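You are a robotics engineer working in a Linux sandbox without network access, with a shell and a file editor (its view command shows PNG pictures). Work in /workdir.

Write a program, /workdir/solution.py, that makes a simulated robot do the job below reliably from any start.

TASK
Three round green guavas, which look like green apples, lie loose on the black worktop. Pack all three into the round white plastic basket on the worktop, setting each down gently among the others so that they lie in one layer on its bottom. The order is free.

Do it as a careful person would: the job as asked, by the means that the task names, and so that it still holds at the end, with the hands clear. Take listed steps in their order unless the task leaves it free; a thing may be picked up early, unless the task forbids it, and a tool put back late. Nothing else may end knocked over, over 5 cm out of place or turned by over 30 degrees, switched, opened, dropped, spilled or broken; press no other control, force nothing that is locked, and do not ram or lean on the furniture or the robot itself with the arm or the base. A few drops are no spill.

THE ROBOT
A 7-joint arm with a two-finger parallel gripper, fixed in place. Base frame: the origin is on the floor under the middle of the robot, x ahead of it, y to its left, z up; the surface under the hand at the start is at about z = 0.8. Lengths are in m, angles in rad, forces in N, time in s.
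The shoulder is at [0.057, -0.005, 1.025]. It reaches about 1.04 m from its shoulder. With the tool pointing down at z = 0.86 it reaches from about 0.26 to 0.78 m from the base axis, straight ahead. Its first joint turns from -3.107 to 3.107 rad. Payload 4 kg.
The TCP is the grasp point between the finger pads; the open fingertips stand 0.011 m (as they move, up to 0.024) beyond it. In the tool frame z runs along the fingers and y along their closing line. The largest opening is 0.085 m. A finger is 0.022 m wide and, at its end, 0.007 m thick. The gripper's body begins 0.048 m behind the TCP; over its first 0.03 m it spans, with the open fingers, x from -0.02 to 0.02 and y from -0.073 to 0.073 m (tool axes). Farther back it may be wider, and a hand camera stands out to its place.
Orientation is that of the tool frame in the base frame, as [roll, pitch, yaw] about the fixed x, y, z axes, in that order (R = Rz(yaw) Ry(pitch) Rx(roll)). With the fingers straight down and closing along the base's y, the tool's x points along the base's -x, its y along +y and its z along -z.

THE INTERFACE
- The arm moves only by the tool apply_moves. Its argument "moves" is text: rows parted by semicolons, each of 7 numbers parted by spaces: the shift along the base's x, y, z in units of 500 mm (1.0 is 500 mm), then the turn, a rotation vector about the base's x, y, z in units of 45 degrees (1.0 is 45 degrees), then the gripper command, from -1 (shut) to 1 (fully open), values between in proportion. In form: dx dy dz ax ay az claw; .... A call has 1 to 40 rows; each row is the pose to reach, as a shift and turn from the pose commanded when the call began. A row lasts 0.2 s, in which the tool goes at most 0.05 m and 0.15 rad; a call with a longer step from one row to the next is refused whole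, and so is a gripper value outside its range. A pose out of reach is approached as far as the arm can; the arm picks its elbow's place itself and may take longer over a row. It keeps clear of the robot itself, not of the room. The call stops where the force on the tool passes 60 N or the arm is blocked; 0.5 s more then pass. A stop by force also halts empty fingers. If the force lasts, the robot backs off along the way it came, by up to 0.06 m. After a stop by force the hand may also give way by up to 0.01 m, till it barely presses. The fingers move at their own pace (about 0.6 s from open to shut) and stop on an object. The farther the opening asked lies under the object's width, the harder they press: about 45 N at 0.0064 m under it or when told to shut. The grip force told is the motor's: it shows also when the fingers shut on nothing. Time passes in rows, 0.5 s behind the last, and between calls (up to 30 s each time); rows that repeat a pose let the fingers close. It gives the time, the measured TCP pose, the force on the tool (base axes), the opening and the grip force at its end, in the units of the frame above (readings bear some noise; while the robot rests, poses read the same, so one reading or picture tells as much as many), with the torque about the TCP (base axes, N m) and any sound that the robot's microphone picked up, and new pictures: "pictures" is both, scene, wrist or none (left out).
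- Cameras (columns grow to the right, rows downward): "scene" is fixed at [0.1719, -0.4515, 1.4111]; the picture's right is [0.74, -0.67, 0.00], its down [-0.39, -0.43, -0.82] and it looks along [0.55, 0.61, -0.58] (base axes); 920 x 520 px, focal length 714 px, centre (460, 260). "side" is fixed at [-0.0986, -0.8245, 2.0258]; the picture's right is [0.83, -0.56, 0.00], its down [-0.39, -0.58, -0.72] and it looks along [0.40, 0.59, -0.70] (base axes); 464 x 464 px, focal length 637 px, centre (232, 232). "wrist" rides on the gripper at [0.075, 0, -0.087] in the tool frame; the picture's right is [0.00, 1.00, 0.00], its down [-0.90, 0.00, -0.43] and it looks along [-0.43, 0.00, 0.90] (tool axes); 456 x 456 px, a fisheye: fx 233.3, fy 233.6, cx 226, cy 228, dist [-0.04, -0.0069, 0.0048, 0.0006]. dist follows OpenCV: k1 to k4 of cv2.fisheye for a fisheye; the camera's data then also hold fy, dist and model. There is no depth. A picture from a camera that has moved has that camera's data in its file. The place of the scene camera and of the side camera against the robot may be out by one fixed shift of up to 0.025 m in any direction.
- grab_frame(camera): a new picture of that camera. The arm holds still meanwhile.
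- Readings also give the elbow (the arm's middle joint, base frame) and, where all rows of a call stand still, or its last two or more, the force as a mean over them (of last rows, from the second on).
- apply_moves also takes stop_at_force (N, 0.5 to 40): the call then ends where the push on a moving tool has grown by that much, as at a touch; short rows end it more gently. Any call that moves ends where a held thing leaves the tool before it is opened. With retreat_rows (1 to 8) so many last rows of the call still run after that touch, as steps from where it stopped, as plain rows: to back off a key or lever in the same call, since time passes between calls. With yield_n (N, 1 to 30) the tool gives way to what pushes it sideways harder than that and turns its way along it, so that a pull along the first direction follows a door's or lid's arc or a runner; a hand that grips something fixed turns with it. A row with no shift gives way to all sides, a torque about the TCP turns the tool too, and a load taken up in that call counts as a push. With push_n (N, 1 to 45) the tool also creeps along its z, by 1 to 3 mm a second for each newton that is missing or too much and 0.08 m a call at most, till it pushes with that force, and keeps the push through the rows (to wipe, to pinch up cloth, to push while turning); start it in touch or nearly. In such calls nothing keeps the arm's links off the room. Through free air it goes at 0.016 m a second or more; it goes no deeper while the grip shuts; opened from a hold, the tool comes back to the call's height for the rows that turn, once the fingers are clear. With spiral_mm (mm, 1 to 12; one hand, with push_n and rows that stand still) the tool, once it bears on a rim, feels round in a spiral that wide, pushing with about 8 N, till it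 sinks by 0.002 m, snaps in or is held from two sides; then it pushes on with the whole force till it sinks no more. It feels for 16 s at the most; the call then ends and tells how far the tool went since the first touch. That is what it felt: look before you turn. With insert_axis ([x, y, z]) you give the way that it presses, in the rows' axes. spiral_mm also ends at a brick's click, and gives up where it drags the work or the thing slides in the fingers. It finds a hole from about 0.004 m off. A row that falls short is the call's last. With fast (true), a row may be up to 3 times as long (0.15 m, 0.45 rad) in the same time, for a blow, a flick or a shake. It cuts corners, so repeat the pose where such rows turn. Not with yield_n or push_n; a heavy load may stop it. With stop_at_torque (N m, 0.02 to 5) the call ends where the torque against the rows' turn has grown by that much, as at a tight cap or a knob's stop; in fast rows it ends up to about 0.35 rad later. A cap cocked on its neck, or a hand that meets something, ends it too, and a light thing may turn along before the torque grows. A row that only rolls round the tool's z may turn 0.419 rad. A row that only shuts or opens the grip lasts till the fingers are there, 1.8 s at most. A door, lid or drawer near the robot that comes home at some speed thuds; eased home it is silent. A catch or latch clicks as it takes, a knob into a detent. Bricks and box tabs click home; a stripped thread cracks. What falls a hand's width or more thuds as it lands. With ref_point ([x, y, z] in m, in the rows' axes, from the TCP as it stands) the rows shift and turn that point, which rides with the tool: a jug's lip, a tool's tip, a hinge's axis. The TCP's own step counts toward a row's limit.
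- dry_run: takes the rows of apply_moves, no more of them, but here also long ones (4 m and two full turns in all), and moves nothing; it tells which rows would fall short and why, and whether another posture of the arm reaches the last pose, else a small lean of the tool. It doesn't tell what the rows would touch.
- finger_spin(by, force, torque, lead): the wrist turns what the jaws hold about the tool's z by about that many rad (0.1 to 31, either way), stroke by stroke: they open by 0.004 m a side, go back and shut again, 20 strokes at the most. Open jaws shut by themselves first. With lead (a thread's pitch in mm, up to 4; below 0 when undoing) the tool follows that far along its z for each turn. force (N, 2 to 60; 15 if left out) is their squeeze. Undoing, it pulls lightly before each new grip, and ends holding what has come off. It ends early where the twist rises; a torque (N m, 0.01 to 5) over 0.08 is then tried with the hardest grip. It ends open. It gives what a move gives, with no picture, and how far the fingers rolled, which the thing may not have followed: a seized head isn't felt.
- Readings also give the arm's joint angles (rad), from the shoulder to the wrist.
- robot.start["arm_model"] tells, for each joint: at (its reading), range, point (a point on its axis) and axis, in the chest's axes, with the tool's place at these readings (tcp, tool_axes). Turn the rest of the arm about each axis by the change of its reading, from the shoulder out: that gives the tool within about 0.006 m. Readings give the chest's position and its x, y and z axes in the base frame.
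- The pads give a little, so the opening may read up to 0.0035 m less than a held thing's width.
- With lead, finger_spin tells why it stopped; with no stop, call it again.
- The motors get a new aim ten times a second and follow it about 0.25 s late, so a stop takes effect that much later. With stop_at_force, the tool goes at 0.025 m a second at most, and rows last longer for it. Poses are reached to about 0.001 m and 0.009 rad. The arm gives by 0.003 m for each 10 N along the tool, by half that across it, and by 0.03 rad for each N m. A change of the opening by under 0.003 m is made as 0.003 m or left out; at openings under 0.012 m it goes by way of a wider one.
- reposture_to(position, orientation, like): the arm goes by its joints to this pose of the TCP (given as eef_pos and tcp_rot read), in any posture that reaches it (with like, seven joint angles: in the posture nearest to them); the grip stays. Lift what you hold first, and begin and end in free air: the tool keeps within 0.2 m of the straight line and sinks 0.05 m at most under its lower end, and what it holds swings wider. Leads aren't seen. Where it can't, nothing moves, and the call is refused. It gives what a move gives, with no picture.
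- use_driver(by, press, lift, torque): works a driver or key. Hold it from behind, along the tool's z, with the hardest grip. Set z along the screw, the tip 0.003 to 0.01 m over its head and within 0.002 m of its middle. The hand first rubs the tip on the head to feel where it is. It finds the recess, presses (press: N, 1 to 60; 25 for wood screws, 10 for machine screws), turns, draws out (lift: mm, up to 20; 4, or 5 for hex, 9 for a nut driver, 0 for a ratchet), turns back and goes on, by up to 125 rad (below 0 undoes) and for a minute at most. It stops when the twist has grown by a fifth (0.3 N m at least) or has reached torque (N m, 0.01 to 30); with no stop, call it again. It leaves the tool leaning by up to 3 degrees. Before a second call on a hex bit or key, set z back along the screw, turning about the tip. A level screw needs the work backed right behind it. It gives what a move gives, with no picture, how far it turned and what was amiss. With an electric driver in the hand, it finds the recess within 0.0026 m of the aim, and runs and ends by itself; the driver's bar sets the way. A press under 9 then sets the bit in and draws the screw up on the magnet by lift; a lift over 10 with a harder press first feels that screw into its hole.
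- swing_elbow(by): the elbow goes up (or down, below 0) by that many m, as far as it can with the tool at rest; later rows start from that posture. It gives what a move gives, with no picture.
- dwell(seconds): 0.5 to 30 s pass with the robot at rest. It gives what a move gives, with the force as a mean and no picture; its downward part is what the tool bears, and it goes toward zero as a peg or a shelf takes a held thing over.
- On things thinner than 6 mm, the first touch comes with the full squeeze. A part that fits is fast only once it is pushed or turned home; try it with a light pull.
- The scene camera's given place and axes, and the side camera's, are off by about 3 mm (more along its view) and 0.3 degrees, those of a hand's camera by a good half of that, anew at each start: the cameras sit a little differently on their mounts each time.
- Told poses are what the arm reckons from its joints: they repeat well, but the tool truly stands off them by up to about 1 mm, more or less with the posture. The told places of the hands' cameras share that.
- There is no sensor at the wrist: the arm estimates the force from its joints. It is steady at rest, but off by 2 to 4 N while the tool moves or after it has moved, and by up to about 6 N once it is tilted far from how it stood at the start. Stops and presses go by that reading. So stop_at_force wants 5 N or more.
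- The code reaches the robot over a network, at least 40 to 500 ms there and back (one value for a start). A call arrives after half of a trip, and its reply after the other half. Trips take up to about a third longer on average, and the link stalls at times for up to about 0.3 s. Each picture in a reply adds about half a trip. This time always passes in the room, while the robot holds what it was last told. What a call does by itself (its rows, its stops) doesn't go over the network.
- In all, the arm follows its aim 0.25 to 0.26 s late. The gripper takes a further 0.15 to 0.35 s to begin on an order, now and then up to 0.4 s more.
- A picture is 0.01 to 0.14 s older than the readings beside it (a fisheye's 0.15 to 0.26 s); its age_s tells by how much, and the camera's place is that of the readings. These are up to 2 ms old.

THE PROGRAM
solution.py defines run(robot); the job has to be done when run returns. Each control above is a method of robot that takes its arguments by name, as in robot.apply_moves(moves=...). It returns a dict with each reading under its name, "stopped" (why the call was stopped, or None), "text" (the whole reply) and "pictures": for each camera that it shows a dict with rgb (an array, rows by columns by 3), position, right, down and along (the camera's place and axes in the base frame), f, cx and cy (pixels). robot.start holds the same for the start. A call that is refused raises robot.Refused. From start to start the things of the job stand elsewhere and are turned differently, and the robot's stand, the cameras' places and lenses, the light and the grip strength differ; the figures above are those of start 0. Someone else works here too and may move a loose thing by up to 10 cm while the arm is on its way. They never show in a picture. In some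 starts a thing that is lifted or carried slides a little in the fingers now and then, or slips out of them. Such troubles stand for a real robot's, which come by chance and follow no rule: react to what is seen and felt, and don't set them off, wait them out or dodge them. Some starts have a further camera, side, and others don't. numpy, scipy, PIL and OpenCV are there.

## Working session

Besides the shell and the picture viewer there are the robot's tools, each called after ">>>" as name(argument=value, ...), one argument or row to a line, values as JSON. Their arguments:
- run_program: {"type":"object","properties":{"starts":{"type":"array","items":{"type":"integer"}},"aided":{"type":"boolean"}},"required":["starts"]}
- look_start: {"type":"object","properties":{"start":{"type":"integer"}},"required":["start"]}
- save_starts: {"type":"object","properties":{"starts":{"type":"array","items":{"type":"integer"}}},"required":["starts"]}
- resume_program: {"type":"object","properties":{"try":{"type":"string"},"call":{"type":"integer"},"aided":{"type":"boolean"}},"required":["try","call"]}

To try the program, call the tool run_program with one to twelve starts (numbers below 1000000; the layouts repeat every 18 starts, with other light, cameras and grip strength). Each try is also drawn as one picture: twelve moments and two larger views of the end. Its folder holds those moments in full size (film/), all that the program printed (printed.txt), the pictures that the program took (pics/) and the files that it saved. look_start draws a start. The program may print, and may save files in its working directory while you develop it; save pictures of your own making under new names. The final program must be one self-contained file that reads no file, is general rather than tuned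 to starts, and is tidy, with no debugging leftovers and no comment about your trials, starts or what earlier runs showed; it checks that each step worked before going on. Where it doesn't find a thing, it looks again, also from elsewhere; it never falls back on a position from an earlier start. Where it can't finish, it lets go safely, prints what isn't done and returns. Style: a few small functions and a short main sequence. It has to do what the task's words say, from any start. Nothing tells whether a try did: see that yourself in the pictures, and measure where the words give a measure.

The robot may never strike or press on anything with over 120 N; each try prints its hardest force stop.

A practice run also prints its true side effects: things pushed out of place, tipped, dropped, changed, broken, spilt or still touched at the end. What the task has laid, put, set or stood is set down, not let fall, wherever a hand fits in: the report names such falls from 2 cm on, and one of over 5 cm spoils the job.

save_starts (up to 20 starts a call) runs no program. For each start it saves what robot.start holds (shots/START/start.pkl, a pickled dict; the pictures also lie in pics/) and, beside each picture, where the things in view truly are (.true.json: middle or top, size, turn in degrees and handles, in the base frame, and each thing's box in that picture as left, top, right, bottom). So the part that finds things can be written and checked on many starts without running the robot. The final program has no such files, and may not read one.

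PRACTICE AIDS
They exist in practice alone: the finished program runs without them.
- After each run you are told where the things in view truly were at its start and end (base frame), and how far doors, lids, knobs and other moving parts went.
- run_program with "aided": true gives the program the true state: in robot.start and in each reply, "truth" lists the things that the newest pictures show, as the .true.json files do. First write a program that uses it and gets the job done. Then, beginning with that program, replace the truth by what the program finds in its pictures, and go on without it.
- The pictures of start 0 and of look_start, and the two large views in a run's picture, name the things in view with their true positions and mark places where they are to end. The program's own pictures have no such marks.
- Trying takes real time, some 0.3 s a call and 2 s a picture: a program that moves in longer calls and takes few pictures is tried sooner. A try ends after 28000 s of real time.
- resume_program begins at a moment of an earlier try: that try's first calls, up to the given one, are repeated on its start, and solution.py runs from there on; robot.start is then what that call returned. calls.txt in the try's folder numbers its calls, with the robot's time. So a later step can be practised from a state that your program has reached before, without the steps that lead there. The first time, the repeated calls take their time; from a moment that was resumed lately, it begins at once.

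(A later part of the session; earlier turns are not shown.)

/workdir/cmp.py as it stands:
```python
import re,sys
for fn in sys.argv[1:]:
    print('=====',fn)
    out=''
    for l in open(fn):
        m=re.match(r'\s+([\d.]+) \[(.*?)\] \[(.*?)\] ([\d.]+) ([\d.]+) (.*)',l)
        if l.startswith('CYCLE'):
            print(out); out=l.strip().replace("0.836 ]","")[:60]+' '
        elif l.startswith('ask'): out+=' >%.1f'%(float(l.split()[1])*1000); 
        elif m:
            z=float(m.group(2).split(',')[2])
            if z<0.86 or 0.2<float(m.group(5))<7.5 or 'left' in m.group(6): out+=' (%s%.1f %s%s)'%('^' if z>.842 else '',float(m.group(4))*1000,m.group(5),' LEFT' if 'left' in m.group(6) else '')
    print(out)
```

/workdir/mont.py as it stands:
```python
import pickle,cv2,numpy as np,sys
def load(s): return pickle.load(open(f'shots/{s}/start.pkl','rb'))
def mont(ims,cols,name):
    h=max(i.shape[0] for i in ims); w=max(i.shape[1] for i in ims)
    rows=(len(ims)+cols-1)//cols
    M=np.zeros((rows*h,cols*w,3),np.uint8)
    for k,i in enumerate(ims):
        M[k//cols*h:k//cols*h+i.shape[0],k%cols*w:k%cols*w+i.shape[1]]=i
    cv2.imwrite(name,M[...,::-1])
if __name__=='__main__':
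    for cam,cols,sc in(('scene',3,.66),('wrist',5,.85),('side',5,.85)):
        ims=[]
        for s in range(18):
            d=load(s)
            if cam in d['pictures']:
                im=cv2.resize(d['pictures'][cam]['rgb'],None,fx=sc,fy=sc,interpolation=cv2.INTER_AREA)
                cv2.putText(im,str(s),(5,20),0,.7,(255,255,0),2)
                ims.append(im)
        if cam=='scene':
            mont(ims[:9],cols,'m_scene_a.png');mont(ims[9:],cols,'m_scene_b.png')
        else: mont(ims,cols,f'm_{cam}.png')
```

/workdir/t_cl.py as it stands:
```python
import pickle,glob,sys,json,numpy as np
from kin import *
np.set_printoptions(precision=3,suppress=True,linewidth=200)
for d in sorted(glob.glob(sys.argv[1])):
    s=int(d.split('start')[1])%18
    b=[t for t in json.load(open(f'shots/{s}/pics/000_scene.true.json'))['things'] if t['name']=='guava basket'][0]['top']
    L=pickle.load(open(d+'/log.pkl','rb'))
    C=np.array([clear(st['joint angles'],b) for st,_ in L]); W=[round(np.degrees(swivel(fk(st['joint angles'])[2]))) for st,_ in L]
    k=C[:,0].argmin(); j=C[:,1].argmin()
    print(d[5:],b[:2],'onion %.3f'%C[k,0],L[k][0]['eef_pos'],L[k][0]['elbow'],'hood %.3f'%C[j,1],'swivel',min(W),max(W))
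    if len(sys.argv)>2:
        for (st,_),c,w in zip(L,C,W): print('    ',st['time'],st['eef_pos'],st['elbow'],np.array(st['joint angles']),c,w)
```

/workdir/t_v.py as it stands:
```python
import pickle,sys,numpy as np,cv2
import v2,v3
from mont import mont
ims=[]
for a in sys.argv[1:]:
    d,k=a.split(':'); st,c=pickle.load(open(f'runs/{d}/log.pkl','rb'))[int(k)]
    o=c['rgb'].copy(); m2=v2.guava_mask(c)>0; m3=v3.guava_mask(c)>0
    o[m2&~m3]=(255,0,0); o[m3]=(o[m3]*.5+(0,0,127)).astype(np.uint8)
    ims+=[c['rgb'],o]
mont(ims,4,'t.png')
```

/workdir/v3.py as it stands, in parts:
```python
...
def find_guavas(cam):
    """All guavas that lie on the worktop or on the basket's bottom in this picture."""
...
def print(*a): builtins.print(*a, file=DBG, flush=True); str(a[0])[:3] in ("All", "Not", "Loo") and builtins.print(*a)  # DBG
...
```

>>> run_program(
  starts=[4,8,10,11,12,13,14,15,16,17],
)

```text
start 4: the program ran to its end; ended at 202 s after 114 calls; force stops 0; side effects: none; picture: runs/016_start4/film.png
truly, at the start (base frame, m): guava middle [0.526, -0.195, 0.835], turned -139.0 degrees; guava basket top [0.735, 0.035, 0.804], turned -135.0 degrees; guava middle [0.439, 0.06, 0.833], turned -141.0 degrees; guava middle [0.287, 0.181, 0.835], turned 100.0 degrees; hob plus key middle [0.301, 0.322, 0.806], slid to -0.0 (shut 0.0, open 0.002); hob power key middle [0.258, 0.364, 0.806], slid to -0.0 (shut 0.0, open 0.002); hob minus key middle [0.216, 0.407, 0.806], slid to -0.0 (shut 0.0, open 0.002); second ring key middle [0.385, 0.237, 0.806], slid to -0.0 (shut 0.0, open 0.002); kettle switch middle [0.285, 0.603, 0.844], turned to 0.0 degrees (shut 0.0, open 14.0); first ring key middle [0.131, 0.491, 0.806], slid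 to -0.0 (shut 0.0, open 0.002); glass kettle middle [0.294, 0.679, 0.929], turned -97.0 degrees; kettle lid middle [0.298, 0.708, 1.039], turned to -0.0 degrees (shut 0.0, open 82.0); bag of greens middle [0.689, 0.31, 0.893]; kettle base middle [0.298, 0.713, 0.817], turned -97.0 degrees
truly, at the end (base frame, m): guava middle [0.778, 0.072, 0.839], turned -119.0 degrees; guava basket top [0.735, 0.035, 0.804], turned -135.0 degrees; guava middle [0.748, -0.007, 0.837], turned -85.0 degrees; guava middle [0.703, 0.062, 0.839], turned 7.0 degrees; plastic basket middle [0.735, 0.035, 0.83], turned -135.0 degrees; sugar jar lid middle [0.877, 0.148, 0.944], turned -85.0 degrees; pepper jar lid middle [0.829, -0.153, 0.944], turned -100.0 degrees; sugar jar middle [0.877, 0.148, 0.874], turned -85.0 degrees; salt jar lid middle [0.902, -0.071, 0.944], turned -60.0 degrees; pepper jar middle [0.829, -0.153, 0.874], turned -100.0 degrees; salt jar middle [0.902, -0.071, 0.874], turned -60.0 degrees; bag of greens middle [0.689, 0.31, 0.893]; fish sauce bottle middle [0.948, 0.064, 0.934], turned -95.0 degrees; fish sauce bottle cap middle [0.948, 0.064, 1.063], turned -95.0 degrees; fried shallots jar middle [0.868, 0.252, 0.88], turned -75.0 degrees; net of ginger middle [0.876, 0.261, 1.061], turned -45.0 degrees
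truly, parts that move: hob plus key slides from 0 (shut) to 2 (open) mm: -0 at the start, -0 to -0 on the way, -0 at the end; hob power key slides from 0 (shut) to 2 (open) mm: -0 at the start, -0 to -0 on the way, -0 at the end; hob minus key slides from 0 (shut) to 2 (open) mm: -0 at the start, -0 to -0 on the way, -0 at the end; second ring key slides from 0 (shut) to 2 (open) mm: -0 at the start, -0 to -0 on the way, -0 at the end; kettle switch turns from 0 (shut) to 14 (open) degrees: 0 at the start, 0 to 0 on the way, 0 at the end; first ring key slides from 0 (shut) to 2 (open) mm: -0 at the start, -0 to -0 on the way, -0 at the end; kettle lid turns from 0 (shut) to 82 (open) degrees: -0 at the start, -0 to -0 on the way, -0 at the end
All three guavas lie on the basket's bottom.

start 8: the program ran to its end; ended at 183 s after 114 calls; force stops 0; side effects: none; picture: runs/016_start8/film.png
truly, at the start (base frame, m): guava middle [0.559, -0.148, 0.835], turned 16.0 degrees; guava basket top [0.735, 0.035, 0.804], turned -135.0 degrees; guava middle [0.433, -0.211, 0.833], turned -84.0 degrees; guava middle [0.301, 0.159, 0.835], turned 32.0 degrees; second ring key middle [0.385, 0.237, 0.806], slid to -0.0 (shut 0.0, open 0.002); hob plus key middle [0.3, 0.322, 0.806], slid to -0.0 (shut 0.0, open 0.002); hob power key middle [0.258, 0.364, 0.806], slid to -0.0 (shut 0.0, open 0.002); hob minus key middle [0.216, 0.407, 0.806], slid to -0.0 (shut 0.0, open 0.002); bag of greens middle [0.689, 0.31, 0.893]; kettle switch middle [0.285, 0.603, 0.844], turned to 0.0 degrees (shut 0.0, open 14.0); first ring key middle [0.131, 0.491, 0.806], slid to -0.0 (shut 0.0, open 0.002); glass kettle middle [0.294, 0.679, 0.929], turned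 -97.0 degrees; kettle lid middle [0.298, 0.708, 1.039], turned to -0.0 degrees (shut 0.0, open 82.0); kettle base middle [0.298, 0.713, 0.817], turned -97.0 degrees
truly, at the end (base frame, m): guava middle [0.762, 0.076, 0.839], turned -22.0 degrees; guava basket top [0.735, 0.036, 0.804], turned -135.0 degrees; guava middle [0.752, -0.015, 0.837], turned -74.0 degrees; guava middle [0.693, 0.036, 0.839], turned 26.0 degrees; plastic basket middle [0.735, 0.036, 0.83], turned -135.0 degrees; sugar jar lid middle [0.877, 0.149, 0.944], turned -85.0 degrees; pepper jar lid middle [0.829, -0.153, 0.944], turned -100.0 degrees; sugar jar middle [0.877, 0.149, 0.874], turned -85.0 degrees; salt jar lid middle [0.902, -0.071, 0.944], turned -60.0 degrees; pepper jar middle [0.829, -0.153, 0.874], turned -100.0 degrees; salt jar middle [0.902, -0.071, 0.874], turned -60.0 degrees; bag of greens middle [0.689, 0.31, 0.893]; fish sauce bottle middle [0.948, 0.064, 0.934], turned -95.0 degrees; fish sauce bottle cap middle [0.948, 0.064, 1.063], turned -95.0 degrees; fried shallots jar middle [0.868, 0.253, 0.88], turned -75.0 degrees; net of ginger middle [0.876, 0.261, 1.061], turned -45.0 degrees
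truly, parts that move: second ring key slides from 0 (shut) to 2 (open) mm: -0 at the start, -0 to -0 on the way, -0 at the end; hob plus key slides from 0 (shut) to 2 (open) mm: -0 at the start, -0 to -0 on the way, -0 at the end; hob power key slides from 0 (shut) to 2 (open) mm: -0 at the start, -0 to -0 on the way, -0 at the end; hob minus key slides from 0 (shut) to 2 (open) mm: -0 at the start, -0 to -0 on the way, -0 at the end; kettle switch turns from 0 (shut) to 14 (open) degrees: 0 at the start, 0 to 0 on the way, 0 at the end; first ring key slides from 0 (shut) to 2 (open) mm: -0 at the start, -0 to -0 on the way, -0 at the end; kettle lid turns from 0 (shut) to 82 (open) degrees: -0 at the start, -0 to -0 on the way, -0 at the end; flask carrying handle turns from -130 (shut) to 0 (open) degrees: 0 at the start, 0 to 0 on the way, 0 at the end
All three guavas lie on the basket's bottom.

start 10: the program ran to its end; ended at 186 s after 114 calls; force stops 0; side effects: none; picture: runs/016_start10/film.png
truly, at the start (base frame, m): guava middle [0.521, -0.166, 0.835], turned -129.0 degrees; guava basket top [0.735, 0.035, 0.804], turned -135.0 degrees; guava middle [0.45, 0.027, 0.833], turned 69.0 degrees; guava middle [0.349, 0.166, 0.835], turned -64.0 degrees; second ring key middle [0.385, 0.237, 0.806], slid to -0.0 (shut 0.0, open 0.002); hob plus key middle [0.301, 0.322, 0.806], slid to -0.0 (shut 0.0, open 0.002); hob power key middle [0.258, 0.364, 0.806], slid to -0.0 (shut 0.0, open 0.002); bag of dried onions middle [0.481, 0.088, 1.46], turned -135.0 degrees; hob minus key middle [0.216, 0.407, 0.806], slid to -0.0 (shut 0.0, open 0.002); bag of greens middle [0.689, 0.31, 0.893]
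truly, at the end (base frame, m): guava middle [0.769, 0.0, 0.839], turned 164.0 degrees; guava basket top [0.735, 0.035, 0.804], turned -135.0 degrees; guava middle [0.755, 0.085, 0.837], turned -5.0 degrees; guava middle [0.702, 0.034, 0.839], turned -157.0 degrees; plastic basket middle [0.735, 0.035, 0.83], turned -135.0 degrees; sugar jar lid middle [0.877, 0.148, 0.944], turned -85.0 degrees; pepper jar lid middle [0.829, -0.153, 0.944], turned -100.0 degrees; sugar jar middle [0.877, 0.148, 0.874], turned -85.0 degrees; salt jar lid middle [0.902, -0.071, 0.944], turned -60.0 degrees; pepper jar middle [0.829, -0.153, 0.874], turned -100.0 degrees; salt jar middle [0.902, -0.071, 0.874], turned -60.0 degrees; bag of greens middle [0.689, 0.31, 0.893]; fish sauce bottle middle [0.948, 0.064, 0.934], turned -95.0 degrees; fish sauce bottle cap middle [0.948, 0.064, 1.063], turned -95.0 degrees; fried shallots jar middle [0.868, 0.252, 0.88], turned -75.0 degrees; net of ginger middle [0.876, 0.261, 1.061], turned -45.0 degrees
truly, parts that move: second ring key slides from 0 (shut) to 2 (open) mm: -0 at the start, -0 to -0 on the way, -0 at the end; hob plus key slides from 0 (shut) to 2 (open) mm: -0 at the start, -0 to -0 on the way, -0 at the end; hob power key slides from 0 (shut) to 2 (open) mm: -0 at the start, -0 to -0 on the way, -0 at the end; hob minus key slides from 0 (shut) to 2 (open) mm: -0 at the start, -0 to -0 on the way, -0 at the end; flask carrying handle turns from -130 (shut) to 0 (open) degrees: 0 at the start, 0 to 0 on the way, 0 at the end; kettle switch turns from 0 (shut) to 14 (open) degrees: 0 at the start, 0 to 0 on the way, 0 at the end; first ring key slides from 0 (shut) to 2 (open) mm: -0 at the start, -0 to -0 on the way, -0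 at the end
All three guavas lie on the basket's bottom.

start 11: the program ran to its end; ended at 170 s after 114 calls; force stops 0; side effects: none; picture: runs/016_start11/film.png
truly, at the start (base frame, m): guava middle [0.449, -0.195, 0.835], turned 45.0 degrees; guava basket top [0.735, 0.106, 0.804], turned -135.0 degrees; guava middle [0.515, 0.015, 0.833], turned -14.0 degrees; guava middle [0.33, 0.212, 0.835], turned -133.0 degrees; flask carrying handle middle [0.721, -0.311, 1.027], turned to 0.0 degrees (shut -130.0, open 0.0); plastic bowl middle [0.707, -0.212, 0.827], turned -135.0 degrees; tap spout middle [0.505, -0.624, 1.049], turned to -50.0 degrees (shut -50.0, open 55.0); vacuum flask middle [0.782, -0.325, 0.972], turned -120.0 degrees; tap lever middle [0.464, -0.656, 0.849], turned to 0.0 degrees (shut 0.0, open 50.0); sink plug middle [0.682, -0.541, 0.817], turned -135.0 degrees; lid middle [0.549, -0.721, 0.966], turned -135.0 degrees
truly, at the end (base frame, m): guava middle [0.755, 0.149, 0.839], turned -14.0 degrees; guava basket top [0.735, 0.106, 0.804], turned -135.0 degrees; guava middle [0.766, 0.07, 0.837], turned 87.0 degrees; guava middle [0.693, 0.1, 0.839], turned -147.0 degrees; plastic basket middle [0.735, 0.106, 0.83], turned -135.0 degrees; pepper jar lid middle [0.829, -0.083, 0.944], turned -100.0 degrees; sugar jar lid middle [0.877, 0.219, 0.944], turned -85.0 degrees; salt jar lid middle [0.902, 0.0, 0.944], turned -60.0 degrees; pepper jar middle [0.829, -0.083, 0.874], turned -100.0 degrees; sugar jar middle [0.877, 0.219, 0.874], turned -85.0 degrees; salt jar middle [0.902, 0.0, 0.874], turned -60.0 degrees; fish sauce bottle middle [0.947, 0.135, 0.934], turned -95.0 degrees; bag of greens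 middle [0.689, 0.38, 0.893]; fried shallots jar middle [0.868, 0.323, 0.88], turned -75.0 degrees; sealed still water bottle middle [0.983, 0.043, 0.935], turned -95.0 degrees; plastic bowl middle [0.707, -0.212, 0.827], turned -135.0 degrees
truly, parts that move: flask carrying handle turns from -130 (shut) to 0 (open) degrees: 0 at the start, 0 to 0 on the way, 0 at the end; tap spout turns from -50 (shut) to 55 (open) degrees: -50 at the start, -50 to -50 on the way, -50 at the end; tap lever turns from 0 (shut) to 50 (open) degrees: 0 at the start, 0 to 0 on the way, 0 at the end; second ring key slides from 0 (shut) to 2 (open) mm: -0 at the start, -0 to -0 on the way, -0 at the end; hob plus key slides from 0 (shut) to 2 (open) mm: -0 at the start, -0 to -0 on the way, -0 at the end; hob power key slides from 0 (shut) to 2 (open) mm: -0 at the start, -0 to -0 on the way, -0 at the end; hob minus key slides from 0 (shut) to 2 (open) mm: -0 at the start, -0 to -0 on the way, -0 at the end; first ring key slides from 0 (shut) to 2 (open) mm: -0 at the start, -0 to -0 on the way, -0 at the end
All three guavas lie on the basket's bottom.

start 12: the program ran to its end; ended at 267 s after 148 calls; force stops 0; side effects: none; picture: runs/016_start12/film.png
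truly, at the start (base frame, m): guava middle [0.56, -0.122, 0.835], turned 152.0 degrees; guava basket top [0.735, 0.106, 0.804], turned -135.0 degrees; guava middle [0.478, 0.091, 0.833], turned 81.0 degrees; guava middle [0.319, 0.234, 0.835], turned 39.0 degrees; second ring key middle [0.385, 0.308, 0.806], slid to -0.0 (shut 0.0, open 0.002); hob plus key middle [0.3, 0.393, 0.806], slid to -0.0 (shut 0.0, open 0.002); hob power key middle [0.258, 0.435, 0.806], slid to -0.0 (shut 0.0, open 0.002); plastic basket middle [0.735, 0.106, 0.83], turned -135.0 degrees; bag of dried onions middle [0.481, 0.159, 1.46], turned -135.0 degrees; hob minus key middle [0.216, 0.477, 0.806], slid to -0.0 (shut 0.0, open 0.002); bag of greens middle [0.689, 0.38, 0.893]
truly, at the end (base frame, m): guava middle [0.769, 0.054, 0.837], turned -179.0 degrees; guava basket top [0.735, 0.106, 0.804], turned -135.0 degrees; guava middle [0.75, 0.154, 0.837], turned -3.0 degrees; guava middle [0.319, 0.234, 0.835], turned 39.0 degrees; plastic bowl middle [0.707, -0.212, 0.827], turned -135.0 degrees; flask carrying handle middle [0.721, -0.311, 1.027], turned to 0.0 degrees (shut -130.0, open 0.0); vacuum flask middle [0.782, -0.325, 0.972], turned -120.0 degrees; pepper jar lid middle [0.829, -0.083, 0.944], turned -100.0 degrees; pepper jar middle [0.829, -0.083, 0.874], turned -100.0 degrees; chopping board stand middle [0.907, -0.179, 0.897], turned -135.0 degrees; chopping board middle [0.941, -0.183, 0.96], turned -135.0 degrees; salt jar lid middle [0.902, 0.0, 0.944], turned -60.0 degrees; salt jar middle [0.902, 0.0, 0.874], turned -60.0 degrees; sealed rice vinegar bottle middle [0.981, -0.054, 0.925], turned -115.0 degrees; plastic basket middle [0.735, 0.106, 0.83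], turned -135.0 degrees; sink plug middle [0.682, -0.541, 0.817], turned -135.0 degrees
truly, parts that move: second ring key slides from 0 (shut) to 2 (open) mm: -0 at the start, -0 to -0 on the way, -0 at the end; hob plus key slides from 0 (shut) to 2 (open) mm: -0 at the start, -0 to -0 on the way, -0 at the end; hob power key slides from 0 (shut) to 2 (open) mm: -0 at the start, -0 to -0 on the way, -0 at the end; hob minus key slides from 0 (shut) to 2 (open) mm: -0 at the start, -0 to -0 on the way, -0 at the end; flask carrying handle turns from -130 (shut) to 0 (open) degrees: 0 at the start, 0 to 0 on the way, 0 at the end
Looking again: the guava isn't where it was seen
Looking again: the guava isn't where it was seen
Looking again: the guava isn't where it was seen
Looking again: the guava isn't where it was seen
Looking again: the guava isn't where it was seen
Looking again: the guava isn't where it was seen
Looking again: the guava isn't where it was seen
Looking again: the guava isn't where it was seen
Looking again: the guava isn't where it was seen
Looking again: the guava isn't where it was seen
Not all guavas are packed: too many attempts failed

start 13: the program ran to its end; ended at 205 s after 114 calls; force stops 0; side effects: none; picture: runs/016_start13/film.png
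truly, at the start (base frame, m): guava middle [0.67, -0.067, 0.835], turned -80.0 degrees; guava basket top [0.806, 0.106, 0.804], turned -135.0 degrees; guava middle [0.579, 0.081, 0.833], turned 55.0 degrees; guava middle [0.318, 0.287, 0.835], turned -23.0 degrees; second ring key middle [0.456, 0.308, 0.806], slid to -0.0 (shut 0.0, open 0.002); hob plus key middle [0.371, 0.393, 0.806], slid to -0.0 (shut 0.0, open 0.002); hob power key middle [0.329, 0.435, 0.806], slid to -0.0 (shut 0.0, open 0.002); plastic basket middle [0.806, 0.106, 0.83], turned -135.0 degrees; bag of greens middle [0.759, 0.38, 0.893]
truly, at the end (base frame, m): guava middle [0.84, 0.071, 0.839], turned -105.0 degrees; guava basket top [0.806, 0.106, 0.804], turned -135.0 degrees; guava middle [0.815, 0.16, 0.837], turned 7.0 degrees; guava middle [0.768, 0.104, 0.839], turned 26.0 degrees; plastic basket middle [0.806, 0.106, 0.83], turned -135.0 degrees; sugar jar lid middle [0.947, 0.219, 0.944], turned -85.0 degrees; pepper jar lid middle [0.9, -0.083, 0.944], turned -100.0 degrees; salt jar lid middle [0.973, 0.0, 0.944], turned -60.0 degrees; sugar jar middle [0.947, 0.219, 0.874], turned -85.0 degrees; pepper jar middle [0.9, -0.083, 0.874], turned -100.0 degrees; salt jar middle [0.973, 0.0, 0.874], turned -60.0 degrees; fish sauce bottle middle [1.018, 0.135, 0.934], turned -95.0 degrees; bag of greens middle [0.759, 0.38, 0.893]; fish sauce bottle cap middle [1.018, 0.135, 1.063], turned -95.0 degrees; fried shallots jar middle [0.938, 0.323, 0.88], turned -75.0 degrees; sealed still water bottle middle [1.054, 0.043, 0.935], turned -95.0 degrees
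truly, parts that move: second ring key slides from 0 (shut) to 2 (open) mm: -0 at the start, -0 to -0 on the way, -0 at the end; hob plus key slides from 0 (shut) to 2 (open) mm: -0 at the start, -0 to -0 on the way, -0 at the end; hob power key slides from 0 (shut) to 2 (open) mm: -0 at the start, -0 to -0 on the way, -0 at the end; hob minus key slides from 0 (shut) to 2 (open) mm: -0 at the start, -0 to -0 on the way, -0 at the end; flask carrying handle turns from -130 (shut) to 0 (open) degrees: 0 at the start, 0 to 0 on the way, 0 at the end; first ring key slides from 0 (shut) to 2 (open) mm: -0 at the start, -0 to -0 on the way, -0 at the end; kettle switch turns from 0 (shut) to 14 (open) degrees: 0 at the start, 0 to 0 on the way, 0 at the end
All three guavas lie on the basket's bottom.

start 14: the program ran to its end; ended at 169 s after 114 calls; force stops 0; side effects: none; picture: runs/016_start14/film.png
truly, at the start (base frame, m): guava middle [0.629, -0.23, 0.835], turned -151.0 degrees; guava basket top [0.806, 0.036, 0.804], turned -135.0 degrees; guava middle [0.566, -0.012, 0.833], turned -176.0 degrees; guava middle [0.428, 0.148, 0.835], turned -37.0 degrees; second ring key middle [0.456, 0.237, 0.806], slid to -0.0 (shut 0.0, open 0.002); hob plus key middle [0.371, 0.322, 0.806], slid to -0.0 (shut 0.0, open 0.002); plastic basket middle [0.806, 0.036, 0.83], turned -135.0 degrees; hob power key middle [0.329, 0.364, 0.806], slid to -0.0 (shut 0.0, open 0.002); bag of dried onions middle [0.551, 0.088, 1.46], turned -135.0 degrees; bag of greens middle [0.759, 0.31, 0.893]; hob minus key middle [0.286, 0.407, 0.806], slid to -0.0 (shut 0.0, open 0.002)
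truly, at the end (base frame, m): guava middle [0.835, -0.003, 0.839], turned -108.0 degrees; guava basket top [0.806, 0.035, 0.804], turned -135.0 degrees; guava middle [0.831, 0.078, 0.837], turned 177.0 degrees; guava middle [0.767, 0.039, 0.839], turned 28.0 degrees; plastic basket middle [0.806, 0.035, 0.83], turned -135.0 degrees; sugar jar lid middle [0.947, 0.149, 0.944], turned -85.0 degrees; pepper jar lid middle [0.9, -0.153, 0.944], turned -100.0 degrees; sugar jar middle [0.947, 0.149, 0.874], turned -85.0 degrees; salt jar lid middle [0.973, -0.071, 0.944], turned -60.0 degrees; pepper jar middle [0.9, -0.153, 0.874], turned -100.0 degrees; salt jar middle [0.973, -0.071, 0.874], turned -60.0 degrees; bag of greens middle [0.759, 0.31, 0.893]; fish sauce bottle middle [1.018, 0.064, 0.934], turned -95.0 degrees; fish sauce bottle cap middle [1.018, 0.064, 1.063], turned -95.0 degrees; fried shallots jar middle [0.938, 0.253, 0.88], turned -75.0 degrees; net of ginger middle [0.946, 0.261, 1.061], turned -45.0 degrees
truly, parts that move: second ring key slides from 0 (shut) to 2 (open) mm: -0 at the start, -0 to -0 on the way, -0 at the end; hob plus key slides from 0 (shut) to 2 (open) mm: -0 at the start, -0 to -0 on the way, -0 at the end; hob power key slides from 0 (shut) to 2 (open) mm: -0 at the start, -0 to -0 on the way, -0 at the end; hob minus key slides from 0 (shut) to 2 (open) mm: -0 at the start, -0 to -0 on the way, -0 at the end; flask carrying handle turns from -130 (shut) to 0 (open) degrees: 0 at the start, 0 to 0 on the way, 0 at the end; first ring key slides from 0 (shut) to 2 (open) mm: -0 at the start, -0 to -0 on the way, -0 at the end; kettle switch turns from 0 (shut) to 14 (open) degrees: 0 at the start, 0 to 0 on the way, 0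 at the end
All three guavas lie on the basket's bottom.

start 15: the program ran to its end; ended at 183 s after 114 calls; force stops 0; side effects: none; picture: runs/016_start15/film.png
truly, at the start (base frame, m): guava middle [0.625, -0.072, 0.835], turned 151.0 degrees; guava basket top [0.771, 0.071, 0.804], turned -135.0 degrees; guava middle [0.493, 0.04, 0.833], turned -11.0 degrees; guava middle [0.344, 0.245, 0.835], turned -113.0 degrees; second ring key middle [0.421, 0.272, 0.806], slid to -0.0 (shut 0.0, open 0.002); hob plus key middle [0.336, 0.357, 0.806], slid to -0.0 (shut 0.0, open 0.002); hob power key middle [0.293, 0.4, 0.806], slid to -0.0 (shut 0.0, open 0.002); hob minus key middle [0.251, 0.442, 0.806], slid to -0.0 (shut 0.0, open 0.002); bag of greens middle [0.724, 0.345, 0.893]; bag of dried onions middle [0.516, 0.124, 1.46], turned -135.0 degrees; first ring key middle [0.166, 0.527, 0.806], slid to -0.0 (shut 0.0, open 0.002); kettle switch middle [0.32, 0.638, 0.844], turned to 0.0 degrees (shut 0.0, open 14.0); hood visor middle [0.198, 0.353, 1.437], turned to -0.0 degrees (shut 0.0, open 70.0)
truly, at the end (base frame, m): guava middle [0.79, 0.114, 0.839], turned -179.0 degrees; guava basket top [0.771, 0.071, 0.804], turned -135.0 degrees; guava middle [0.797, 0.035, 0.837], turned 85.0 degrees; guava middle [0.726, 0.069, 0.839], turned -149.0 degrees; plastic basket middle [0.771, 0.071, 0.83], turned -135.0 degrees; sugar jar lid middle [0.912, 0.184, 0.944], turned -85.0 degrees; pepper jar lid middle [0.865, -0.118, 0.944], turned -100.0 degrees; sugar jar middle [0.912, 0.184, 0.874], turned -85.0 degrees; salt jar lid middle [0.938, -0.035, 0.944], turned -60.0 degrees; pepper jar middle [0.865, -0.118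, 0.874], turned -100.0 degrees; salt jar middle [0.938, -0.035, 0.874], turned -60.0 degrees; bag of greens middle [0.724, 0.345, 0.893]; fish sauce bottle middle [0.983, 0.099, 0.934], turned -95.0 degrees; fish sauce bottle cap middle [0.983, 0.099, 1.063], turned -95.0 degrees; fried shallots jar middle [0.903, 0.288, 0.88], turned -75.0 degrees; net of ginger middle [0.911, 0.297, 1.061], turned -45.0 degrees
truly, parts that move: second ring key slides from 0 (shut) to 2 (open) mm: -0 at the start, -0 to -0 on the way, -0 at the end; hob plus key slides from 0 (shut) to 2 (open) mm: -0 at the start, -0 to -0 on the way, -0 at the end; hob power key slides from 0 (shut) to 2 (open) mm: -0 at the start, -0 to -0 on the way, -0 at the end; hob minus key slides from 0 (shut) to 2 (open) mm: -0 at the start, -0 to -0 on the way, -0 at the end; first ring key slides from 0 (shut) to 2 (open) mm: -0 at the start, -0 to -0 on the way, -0 at the end; kettle switch turns from 0 (shut) to 14 (open) degrees: 0 at the start, 0 to 0 on the way, 0 at the end; hood visor turns from 0 (shut) to 70 (open) degrees: -0 at the start, -0 to -0 on the way, -0 at the end; flask carrying handle turns from -130 (shut) to 0 (open) degrees: 0 at the start, 0 to 0 on the way, 0 at the end
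All three guavas lie on the basket's bottom.

start 16: the program ran to its end; ended at 194 s after 114 calls; force stops 0; side effects: none; picture: runs/016_start16/film.png
truly, at the start (base frame, m): guava middle [0.587, -0.16, 0.835], turned -1.0 degrees; guava basket top [0.771, 0.071, 0.804], turned -135.0 degrees; guava middle [0.484, 0.095, 0.833], turned 33.0 degrees; guava middle [0.345, 0.234, 0.835], turned 136.0 degrees; second ring key middle [0.421, 0.272, 0.806], slid to -0.0 (shut 0.0, open 0.002); hob plus key middle [0.336, 0.357, 0.806], slid to -0.0 (shut 0.0, open 0.002); hob power key middle [0.293, 0.4, 0.806], slid to -0.0 (shut 0.0, open 0.002); bag of dried onions middle [0.516, 0.124, 1.46], turned -135.0 degrees; hob minus key middle [0.251, 0.442, 0.806], slid to -0.0 (shut 0.0, open 0.002); plastic basket middle [0.771, 0.071, 0.83], turned -135.0 degrees
truly, at the end (base frame, m): guava middle [0.807, 0.033, 0.839], turned -25.0 degrees; guava basket top [0.771, 0.071, 0.804], turned -135.0 degrees; guava middle [0.789, 0.119, 0.837], turned -9.0 degrees; guava middle [0.733, 0.069, 0.839], turned 32.0 degrees; plastic basket middle [0.771, 0.071, 0.83], turned -135.0 degrees; sugar jar lid middle [0.912, 0.184, 0.944], turned -85.0 degrees; pepper jar lid middle [0.865, -0.118, 0.944], turned -100.0 degrees; salt jar lid middle [0.938, -0.035, 0.944], turned -60.0 degrees; sugar jar middle [0.912, 0.184, 0.874], turned -85.0 degrees; pepper jar middle [0.865, -0.118, 0.874], turned -100.0 degrees; salt jar middle [0.938, -0.035, 0.874], turned -60.0 degrees; fish sauce bottle middle [0.983, 0.099, 0.934], turned -95.0 degrees; bag of greens middle [0.724, 0.345, 0.893]; fish sauce bottle cap middle [0.983, 0.099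, 1.063], turned -95.0 degrees; fried shallots jar middle [0.903, 0.288, 0.88], turned -75.0 degrees; net of ginger middle [0.911, 0.297, 1.061], turned -45.0 degrees
truly, parts that move: second ring key slides from 0 (shut) to 2 (open) mm: -0 at the start, -0 to -0 on the way, -0 at the end; hob plus key slides from 0 (shut) to 2 (open) mm: -0 at the start, -0 to -0 on the way, -0 at the end; hob power key slides from 0 (shut) to 2 (open) mm: -0 at the start, -0 to -0 on the way, -0 at the end; hob minus key slides from 0 (shut) to 2 (open) mm: -0 at the start, -0 to -0 on the way, -0 at the end; flask carrying handle turns from -130 (shut) to 0 (open) degrees: 0 at the start, 0 to 0 on the way, 0 at the end; first ring key slides from 0 (shut) to 2 (open) mm: -0 at the start, -0 to -0 on the way, -0 at the end; kettle switch turns from 0 (shut) to 14 (open) degrees: 0 at the start, 0 to 0 on the way, 0 at the end
All three guavas lie on the basket's bottom.

start 17: the program ran to its end; ended at 176 s after 114 calls; force stops 0; side effects: none; picture: runs/016_start17/film.png
truly, at the start (base frame, m): guava middle [0.667, -0.103, 0.835], turned -57.0 degrees; guava basket top [0.771, 0.071, 0.804], turned -135.0 degrees; guava middle [0.564, -0.186, 0.833], turned -78.0 degrees; guava middle [0.408, 0.157, 0.835], turned 1.0 degrees; bag of dried onions middle [0.516, 0.124, 1.46], turned -135.0 degrees; second ring key middle [0.421, 0.272, 0.806], slid to -0.0 (shut 0.0, open 0.002); hob plus key middle [0.336, 0.357, 0.806], slid to -0.0 (shut 0.0, open 0.002)
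truly, at the end (base frame, m): guava middle [0.765, 0.03, 0.834], turned 92.0 degrees; guava basket top [0.771, 0.071, 0.804], turned -135.0 degrees; guava middle [0.817, 0.09, 0.837], turned -118.0 degrees; guava middle [0.741, 0.099, 0.839], turned -10.0 degrees; plastic basket middle [0.771, 0.071, 0.83], turned -135.0 degrees; sugar jar lid middle [0.912, 0.184, 0.944], turned -85.0 degrees; pepper jar lid middle [0.865, -0.118, 0.944], turned -100.0 degrees; salt jar lid middle [0.938, -0.035, 0.944], turned -60.0 degrees; sugar jar middle [0.912, 0.184, 0.874], turned -85.0 degrees; pepper jar middle [0.865, -0.118, 0.874], turned -100.0 degrees; salt jar middle [0.938, -0.035, 0.874], turned -60.0 degrees; fish sauce bottle middle [0.983, 0.099, 0.934], turned -95.0 degrees; bag of greens middle [0.724, 0.345, 0.893]; fish sauce bottle cap middle [0.983, 0.099, 1.063], turned -95.0 degrees; fried shallots jar middle [0.903, 0.288, 0.88], turned -75.0 degrees; net of ginger middle [0.911, 0.297, 1.061], turned -45.0 degrees
truly, parts that move: second ring key slides from 0 (shut) to 2 (open) mm: -0 at the start, -0 to -0 on the way, -0 at the end; hob plus key slides from 0 (shut) to 2 (open) mm: -0 at the start, -0 to -0 on the way, -0 at the end; hob power key slides from 0 (shut) to 2 (open) mm: -0 at the start, -0 to -0 on the way, -0 at the end; hob minus key slides from 0 (shut) to 2 (open) mm: -0 at the start, -0 to -0 on the way, -0 at the end; flask carrying handle turns from -130 (shut) to 0 (open) degrees: 0 at the start, 0 to 0 on the way, 0 at the end; first ring key slides from 0 (shut) to 2 (open) mm: -0 at the start, -0 to -0 on the way, -0 at the end; kettle switch turns from 0 (shut) to 14 (open) degrees: 0 at the start, 0 to 0 on the way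, 0 at the end
All three guavas lie on the basket's bottom.
```

```bash
cd /workdir; python cmp.py runs/016_start*/dbg.txt | grep -v '^$' | cut -c1-250 | sed 's/CYCLE//;s/ 0.834 //'; python t_cl.py 'runs/016_*'; grep -h elbow runs/016*/dbg.txt
```

```text
===== runs/016_start10/dbg.txt
 [0.4521 0.0275] w 67.4 dir 118  (85.1 0.0) >55.9 (60.5 16.6) (^60.5 15.9) (^60.0 15.9) >85.0 (^85.1 0.1)
 [ 0.5238 -0.1653 ] w 73.3 dir 115  (85.1 0.2) >61.8 (65.5 13.6) (^65.1 13.4) (^65.1 12.8) >85.0 (^85.1 0.5)
 [0.3489 0.168 ] w 73.4 dir 5  (84.9 0.1) >61.9 (65.5 13.5) (^65.1 12.4) (^65.5 13.0) >85.0 (^84.9 0.0)
===== runs/016_start11/dbg.txt
 [0.5139 0.015 ] w 67.1 dir 41  (85.3 0.1) >55.6 (59.5 16.5) (^59.2 15.3) (^59.2 15.3) >85.0 (^85.3 0.2)
 [ 0.4469 -0.1954 ] w 73.1 dir 118  (85.3 0.1) >61.6 (65.3 13.4) (^65.3 12.4) (^65.3 12.3) >85.0 (^85.3 0.1)
 [0.3289 0.2141] w 73.4 dir 113  (85.3 0.0) >61.9 (65.5 13.2) (^65.5 12.1) (^65.5 12.4) >85.0 (^85.3 0.0)
===== runs/016_start12/dbg.txt
 [0.4782 0.0918] w 67.6 dir 132  (85.0 0.1) >56.1 (60.5 16.3) (^60.1 15.3) (60.1 15.5) >85.0 (85.0 0.2)
 [ 0.5613 -0.1216 ] w 73.9 dir 41  (85.0 0.0) >62.4 (65.5 11.7) (^65.5 11.3) (^65.5 11.4) >85.0 (^85.0 0.4) >85.0 >85.0 >85.0 >85.0 >85.0 >85.0 >85.0 >85.0 >85.0 >85.0 >85.0
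===== runs/016_start13/dbg.txt
 [ 0.6699 -0.0636 ] w 73.6 dir 164  (85.0 0.1) >62.1 (66.3 13.2) (^66.3 13.0) (^66.3 13.0) >85.0 (^85.0 0.1)
 [0.5793 0.0821] w 67.7 dir 103  (85.0 0.0) >56.2 (61.2 16.6) (^60.8 15.2) (^60.8 14.4) >85.0 (^85.0 0.4)
 [0.3156 0.2891] w 73.1 dir 48  (85.0 0.0) >61.6 (65.5 13.8) (^65.5 13.4) (^65.5 13.3) >85.0 (^85.0 0.0)
===== runs/016_start14/dbg.txt
 [ 0.5661 -0.0091 ] w 67.2 dir 53  (85.3 0.0) >55.7 (58.8 15.0) (^58.8 14.7) (58.8 15.0) >85.0 (^85.3 0.2)
 [ 0.6314 -0.2274 ] w 74.3 dir 98  (85.3 0.0) >62.8 (65.2 11.1) (^65.2 11.4) (^65.2 11.3) >85.0 (^85.3 0.2)
 [0.4261 0.1512] w 73.8 dir 32  (85.3 0.0) >62.3 (65.6 13.3) (^65.2 12.3) (^65.2 12.7) >85.0 (^84.8 0.0)
===== runs/016_start15/dbg.txt
 [ 0.6257 -0.0719 ] w 74.7 dir 22  (85.2 0.1) >63.2 (67.2 15.8) (^66.9 15.4) (^66.9 15.3) >85.0 (^85.2 0.8)
 [0.4933 0.0413] w 67.4 dir 40  (84.9 0.1) >55.9 (59.7 16.8) (^59.1 16.0) (^58.8 15.7) >85.0 (^85.2 0.8)
 [0.3426 0.2476] w 73.0 dir 131  (85.2 0.0) >61.5 (64.5 14.6) (^64.5 11.9) (^63.9 11.9) >85.0 (^85.2 0.1)
===== runs/016_start16/dbg.txt
 [0.4859 0.0961] w 67.7 dir 87  (85.1 0.0) >56.2 (59.9 12.5) (^59.9 12.7) (59.9 12.3) >85.0 (^85.1 0.1)
 [ 0.5862 -0.16   ] w 73.8 dir 68  (85.1 0.2) >62.3 (66.1 10.5) (^65.5 10.7) (^66.1 10.5) >85.0 (^85.1 0.2)
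 [0.3468 0.2351] w 73.3 dir 24  (85.1 0.1) >61.8 (65.5 11.4) (^65.5 11.4) (^65.5 11.8) >85.0 (^85.1 0.0)
===== runs/016_start17/dbg.txt
 [ 0.6663 -0.1023 ] w 72.7 dir 10  (85.3 0.1) >61.2 (65.1 16.2) (^65.1 15.8) (65.1 15.1) >85.0 (85.3 0.0)
 [ 0.564 -0.187  0.834] w 68.2 dir 149  (85.3 0.0) >56.7 (60.5 13.4) (^60.5 13.1) (60.5 13.2) >85.0 (85.3 0.1)
 [0.4071 0.1565] w 73.0 dir 69  (85.3 0.1) >61.5 (64.5 14.5) (^64.9 11.5) (^64.9 11.7) >85.0 (^85.3 0.1)
===== runs/016_start4/dbg.txt
 [0.4365 0.0614] w 68.5 dir 94  (85.2 0.1) >57.0 (61.2 13.2) (^60.7 12.1) (60.7 11.9) >85.0 (85.2 0.2)
 [ 0.5255 -0.1917 ] w 73.9 dir 112  (85.2 0.0) >62.4 (66.0 11.6) (^65.5 11.2) (^65.5 11.7) >85.0 (^85.2 0.0)
 [0.2851 0.1797] w 73.9 dir 168  (85.2 0.0) >62.4 (65.5 11.5) (^65.5 11.3) (^65.5 11.0) >85.0 (^85.2 0.0)
===== runs/016_start8/dbg.txt
 [ 0.5606 -0.1485 ] w 73.8 dir 83  (85.1 0.0) >62.3 (65.6 13.1) (^65.6 12.9) (^65.6 12.8) >85.0 (^84.8 0.0)
 [ 0.4356 -0.2123 ] w 68.2 dir 140  (84.8 0.1) >56.7 (59.2 12.0) (^59.2 12.3) (59.2 12.2) >85.0 (85.1 0.1)
 [0.3014 0.1597] w 73.1 dir 103  (85.1 0.0) >61.6 (64.0 12.1) (^64.0 11.3) (^64.0 12.1) >85.0 (^85.1 0.1)
016_start10 [0.735, 0.035] onion 0.034 [0.6091, 0.0282, 0.9549] [0.3209, -0.252, 1.238] hood 0.107 swivel 65 91
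016_start11 [0.735, 0.106] onion 0.047 [0.6057, 0.0866, 0.955] [0.3469, -0.2211, 1.2379] hood 0.117 swivel 61 84
016_start12 [0.735, 0.106] onion 0.038 [0.4241, 0.107, 0.9255] [0.343, -0.195, 1.267] hood 0.121 swivel 65 80
016_start13 [0.806, 0.106] onion 0.032 [0.5245, 0.1028, 0.925] [0.3739, -0.174, 1.2449] hood 0.102 swivel 38 83
016_start14 [0.806, 0.036] onion 0.033 [0.677, 0.0317, 0.955] [0.348, -0.222, 1.2371] hood 0.108 swivel 44 79
016_start15 [0.771, 0.071] onion 0.040 [0.6412, 0.0591, 0.9552] [0.341, -0.221, 1.2479] hood 0.100 swivel 54 75
016_start16 [0.771, 0.071] onion 0.040 [0.6433, 0.0593, 0.9554] [0.3419, -0.2209, 1.2461] hood 0.108 swivel 59 84
016_start17 [0.771, 0.071] onion 0.040 [0.6415, 0.0585, 0.9557] [0.3291, -0.212, 1.2701] hood 0.116 swivel 54 83
016_start4 [0.735, 0.035] onion 0.034 [0.6035, 0.0309, 0.9548] [0.3142, -0.2491, 1.2499] hood 0.106 swivel 62 84
016_start8 [0.735, 0.035] onion 0.034 [0.6085, 0.0296, 0.955] [0.3181, -0.25, 1.2441] hood 0.106 swivel 64 89
elbow [0.1981, -0.315, 1.2672] [-1.121, 0.97, -1.796, 2.012, 0.937, 1.496, -1.121]
elbow [0.1969, -0.315, 1.2679] [-1.122, 0.97, -1.799, 2.014, 0.939, 1.496, -1.126]
elbow [0.198, -0.317, 1.2651] [-1.121, 0.977, -1.801, 2.012, 0.941, 1.499, -1.124]
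elbow [0.1982, -0.316, 1.2659] [-1.121, 0.976, -1.799, 2.012, 0.939, 1.501, -1.121]
elbow [0.1979, -0.317, 1.2659] [-1.122, 0.976, -1.803, 2.012, 0.941, 1.499, -1.121]
elbow [0.197, -0.316, 1.2671] [-1.122, 0.97, -1.798, 2.012, 0.937, 1.496, -1.124]
elbow [0.1972, -0.316, 1.267] [-1.122, 0.974, -1.798, 2.011, 0.937, 1.497, -1.119]
elbow [0.1979, -0.317, 1.2651] [-1.121, 0.977, -1.803, 2.012, 0.941, 1.501, -1.129]
elbow [0.197, -0.3159, 1.2669] [-1.122, 0.972, -1.798, 2.014, 0.939, 1.496, -1.122]
elbow [0.1981, -0.3159, 1.2672] [-1.121, 0.972, -1.796, 2.011, 0.937, 1.497, -1.119]
```

```bash
cd /workdir && grep -v "^    \|basket \[\|widths" runs/016_start12/dbg.txt | head -24 | cut -c1-220; python - <<'E'
import pickle,numpy as np,v3
v3.print=lambda *a:None
L=pickle.load(open('runs/016_start12/log.pkl','rb'))
for k,(s,c) in list(enumerate(L))[22:32]: print(k,s['time'],s['eef_pos'],np.round(v3.find_guavas(c),3)[...,:2].tolist())
E
python t_v.py 016_start12:26 016_start12:27 016_start12:28 016_start12:29
```

```text
elbow [0.198, -0.317, 1.2651] [-1.121, 0.977, -1.801, 2.012, 0.941, 1.499, -1.124]
INSIDE []
  loose [array([ 0.56  , -0.1219,  0.836 ]), array([ 0.7663, -0.2321,  0.836 ]), array([0.4787, 0.0941, 0.836 ]), array([0.3196, 0.2353, 0.836 ])]
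CYCLE [0.4782 0.0918 0.834 ] w 67.6 dir 132
ask 0.05612526264119981
  slot [ 0.0169  0.0439 -0.02  ] point [ 0.0095  0.0423 -0.02  ] tilt 0.30 spin -55 room 0.0123 []
ask 0.085
INSIDE [array([ 0.0145,  0.0494, -0.024 ])]
  loose [array([ 0.5602, -0.1219,  0.836 ]), array([0.32  , 0.2354, 0.836 ])]
CYCLE [ 0.5613 -0.1216  0.834 ] w 73.9 dir 41
ask 0.062441994985378405
  slot [ 0.0325 -0.034  -0.02  ] point [ 0.025  -0.0348 -0.02  ] tilt 0.30 spin -50 room 0.0120 [array([ 0.0145,  0.0495, -0.024 ])]
ask 0.085
INSIDE [array([ 0.0329, -0.0512, -0.024 ]), array([ 0.0149,  0.0492, -0.024 ])]
  loose [array([ 0.766 , -0.2336,  0.836 ])]
Looking again: the guava isn't where it was seen
ask 0.085
INSIDE [array([ 0.0328, -0.0515, -0.024 ]), array([ 0.0148,  0.0488, -0.024 ])]
  loose [array([ 0.7667, -0.2331,  0.836 ])]
Looking again: the guava isn't where it was seen
ask 0.085
INSIDE [array([ 0.0326, -0.0512, -0.024 ]), array([ 0.0147,  0.049 , -0.024 ])]
  loose [array([ 0.7647, -0.2322,  0.836 ])]
Looking again: the guava isn't where it was seen
22 100.3 [0.468, -0.1378, 0.9249] [[0.56, -0.122]]
23 102.2 [0.5054, -0.1372, 0.925] [[0.561, -0.123]]
24 105.2 [0.5612, -0.1212, 0.8989] [[0.562, -0.123]]
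25 118.3 [0.6063, 0.0864, 0.9552] [[0.749, 0.156], [0.748, -0.214]]
26 122.0 [0.7597, 0.0715, 0.9247] []
27 135.8 [0.6659, 0.0953, 0.9549] [[0.768, 0.055], [0.75, 0.156]]
28 139.3 [0.5199, -0.0395, 0.9697] [[0.768, 0.054], [0.747, 0.154], [0.766, -0.234]]
29 143.3 [0.7091, -0.2144, 0.925] [[0.764, 0.058]]
30 149.2 [0.6659, 0.0948, 0.9555] [[0.768, 0.055], [0.75, 0.155], [0.748, -0.219]]
31 152.8 [0.5203, -0.0395, 0.97] [[0.768, 0.054], [0.747, 0.154], [0.767, -0.233]]
```

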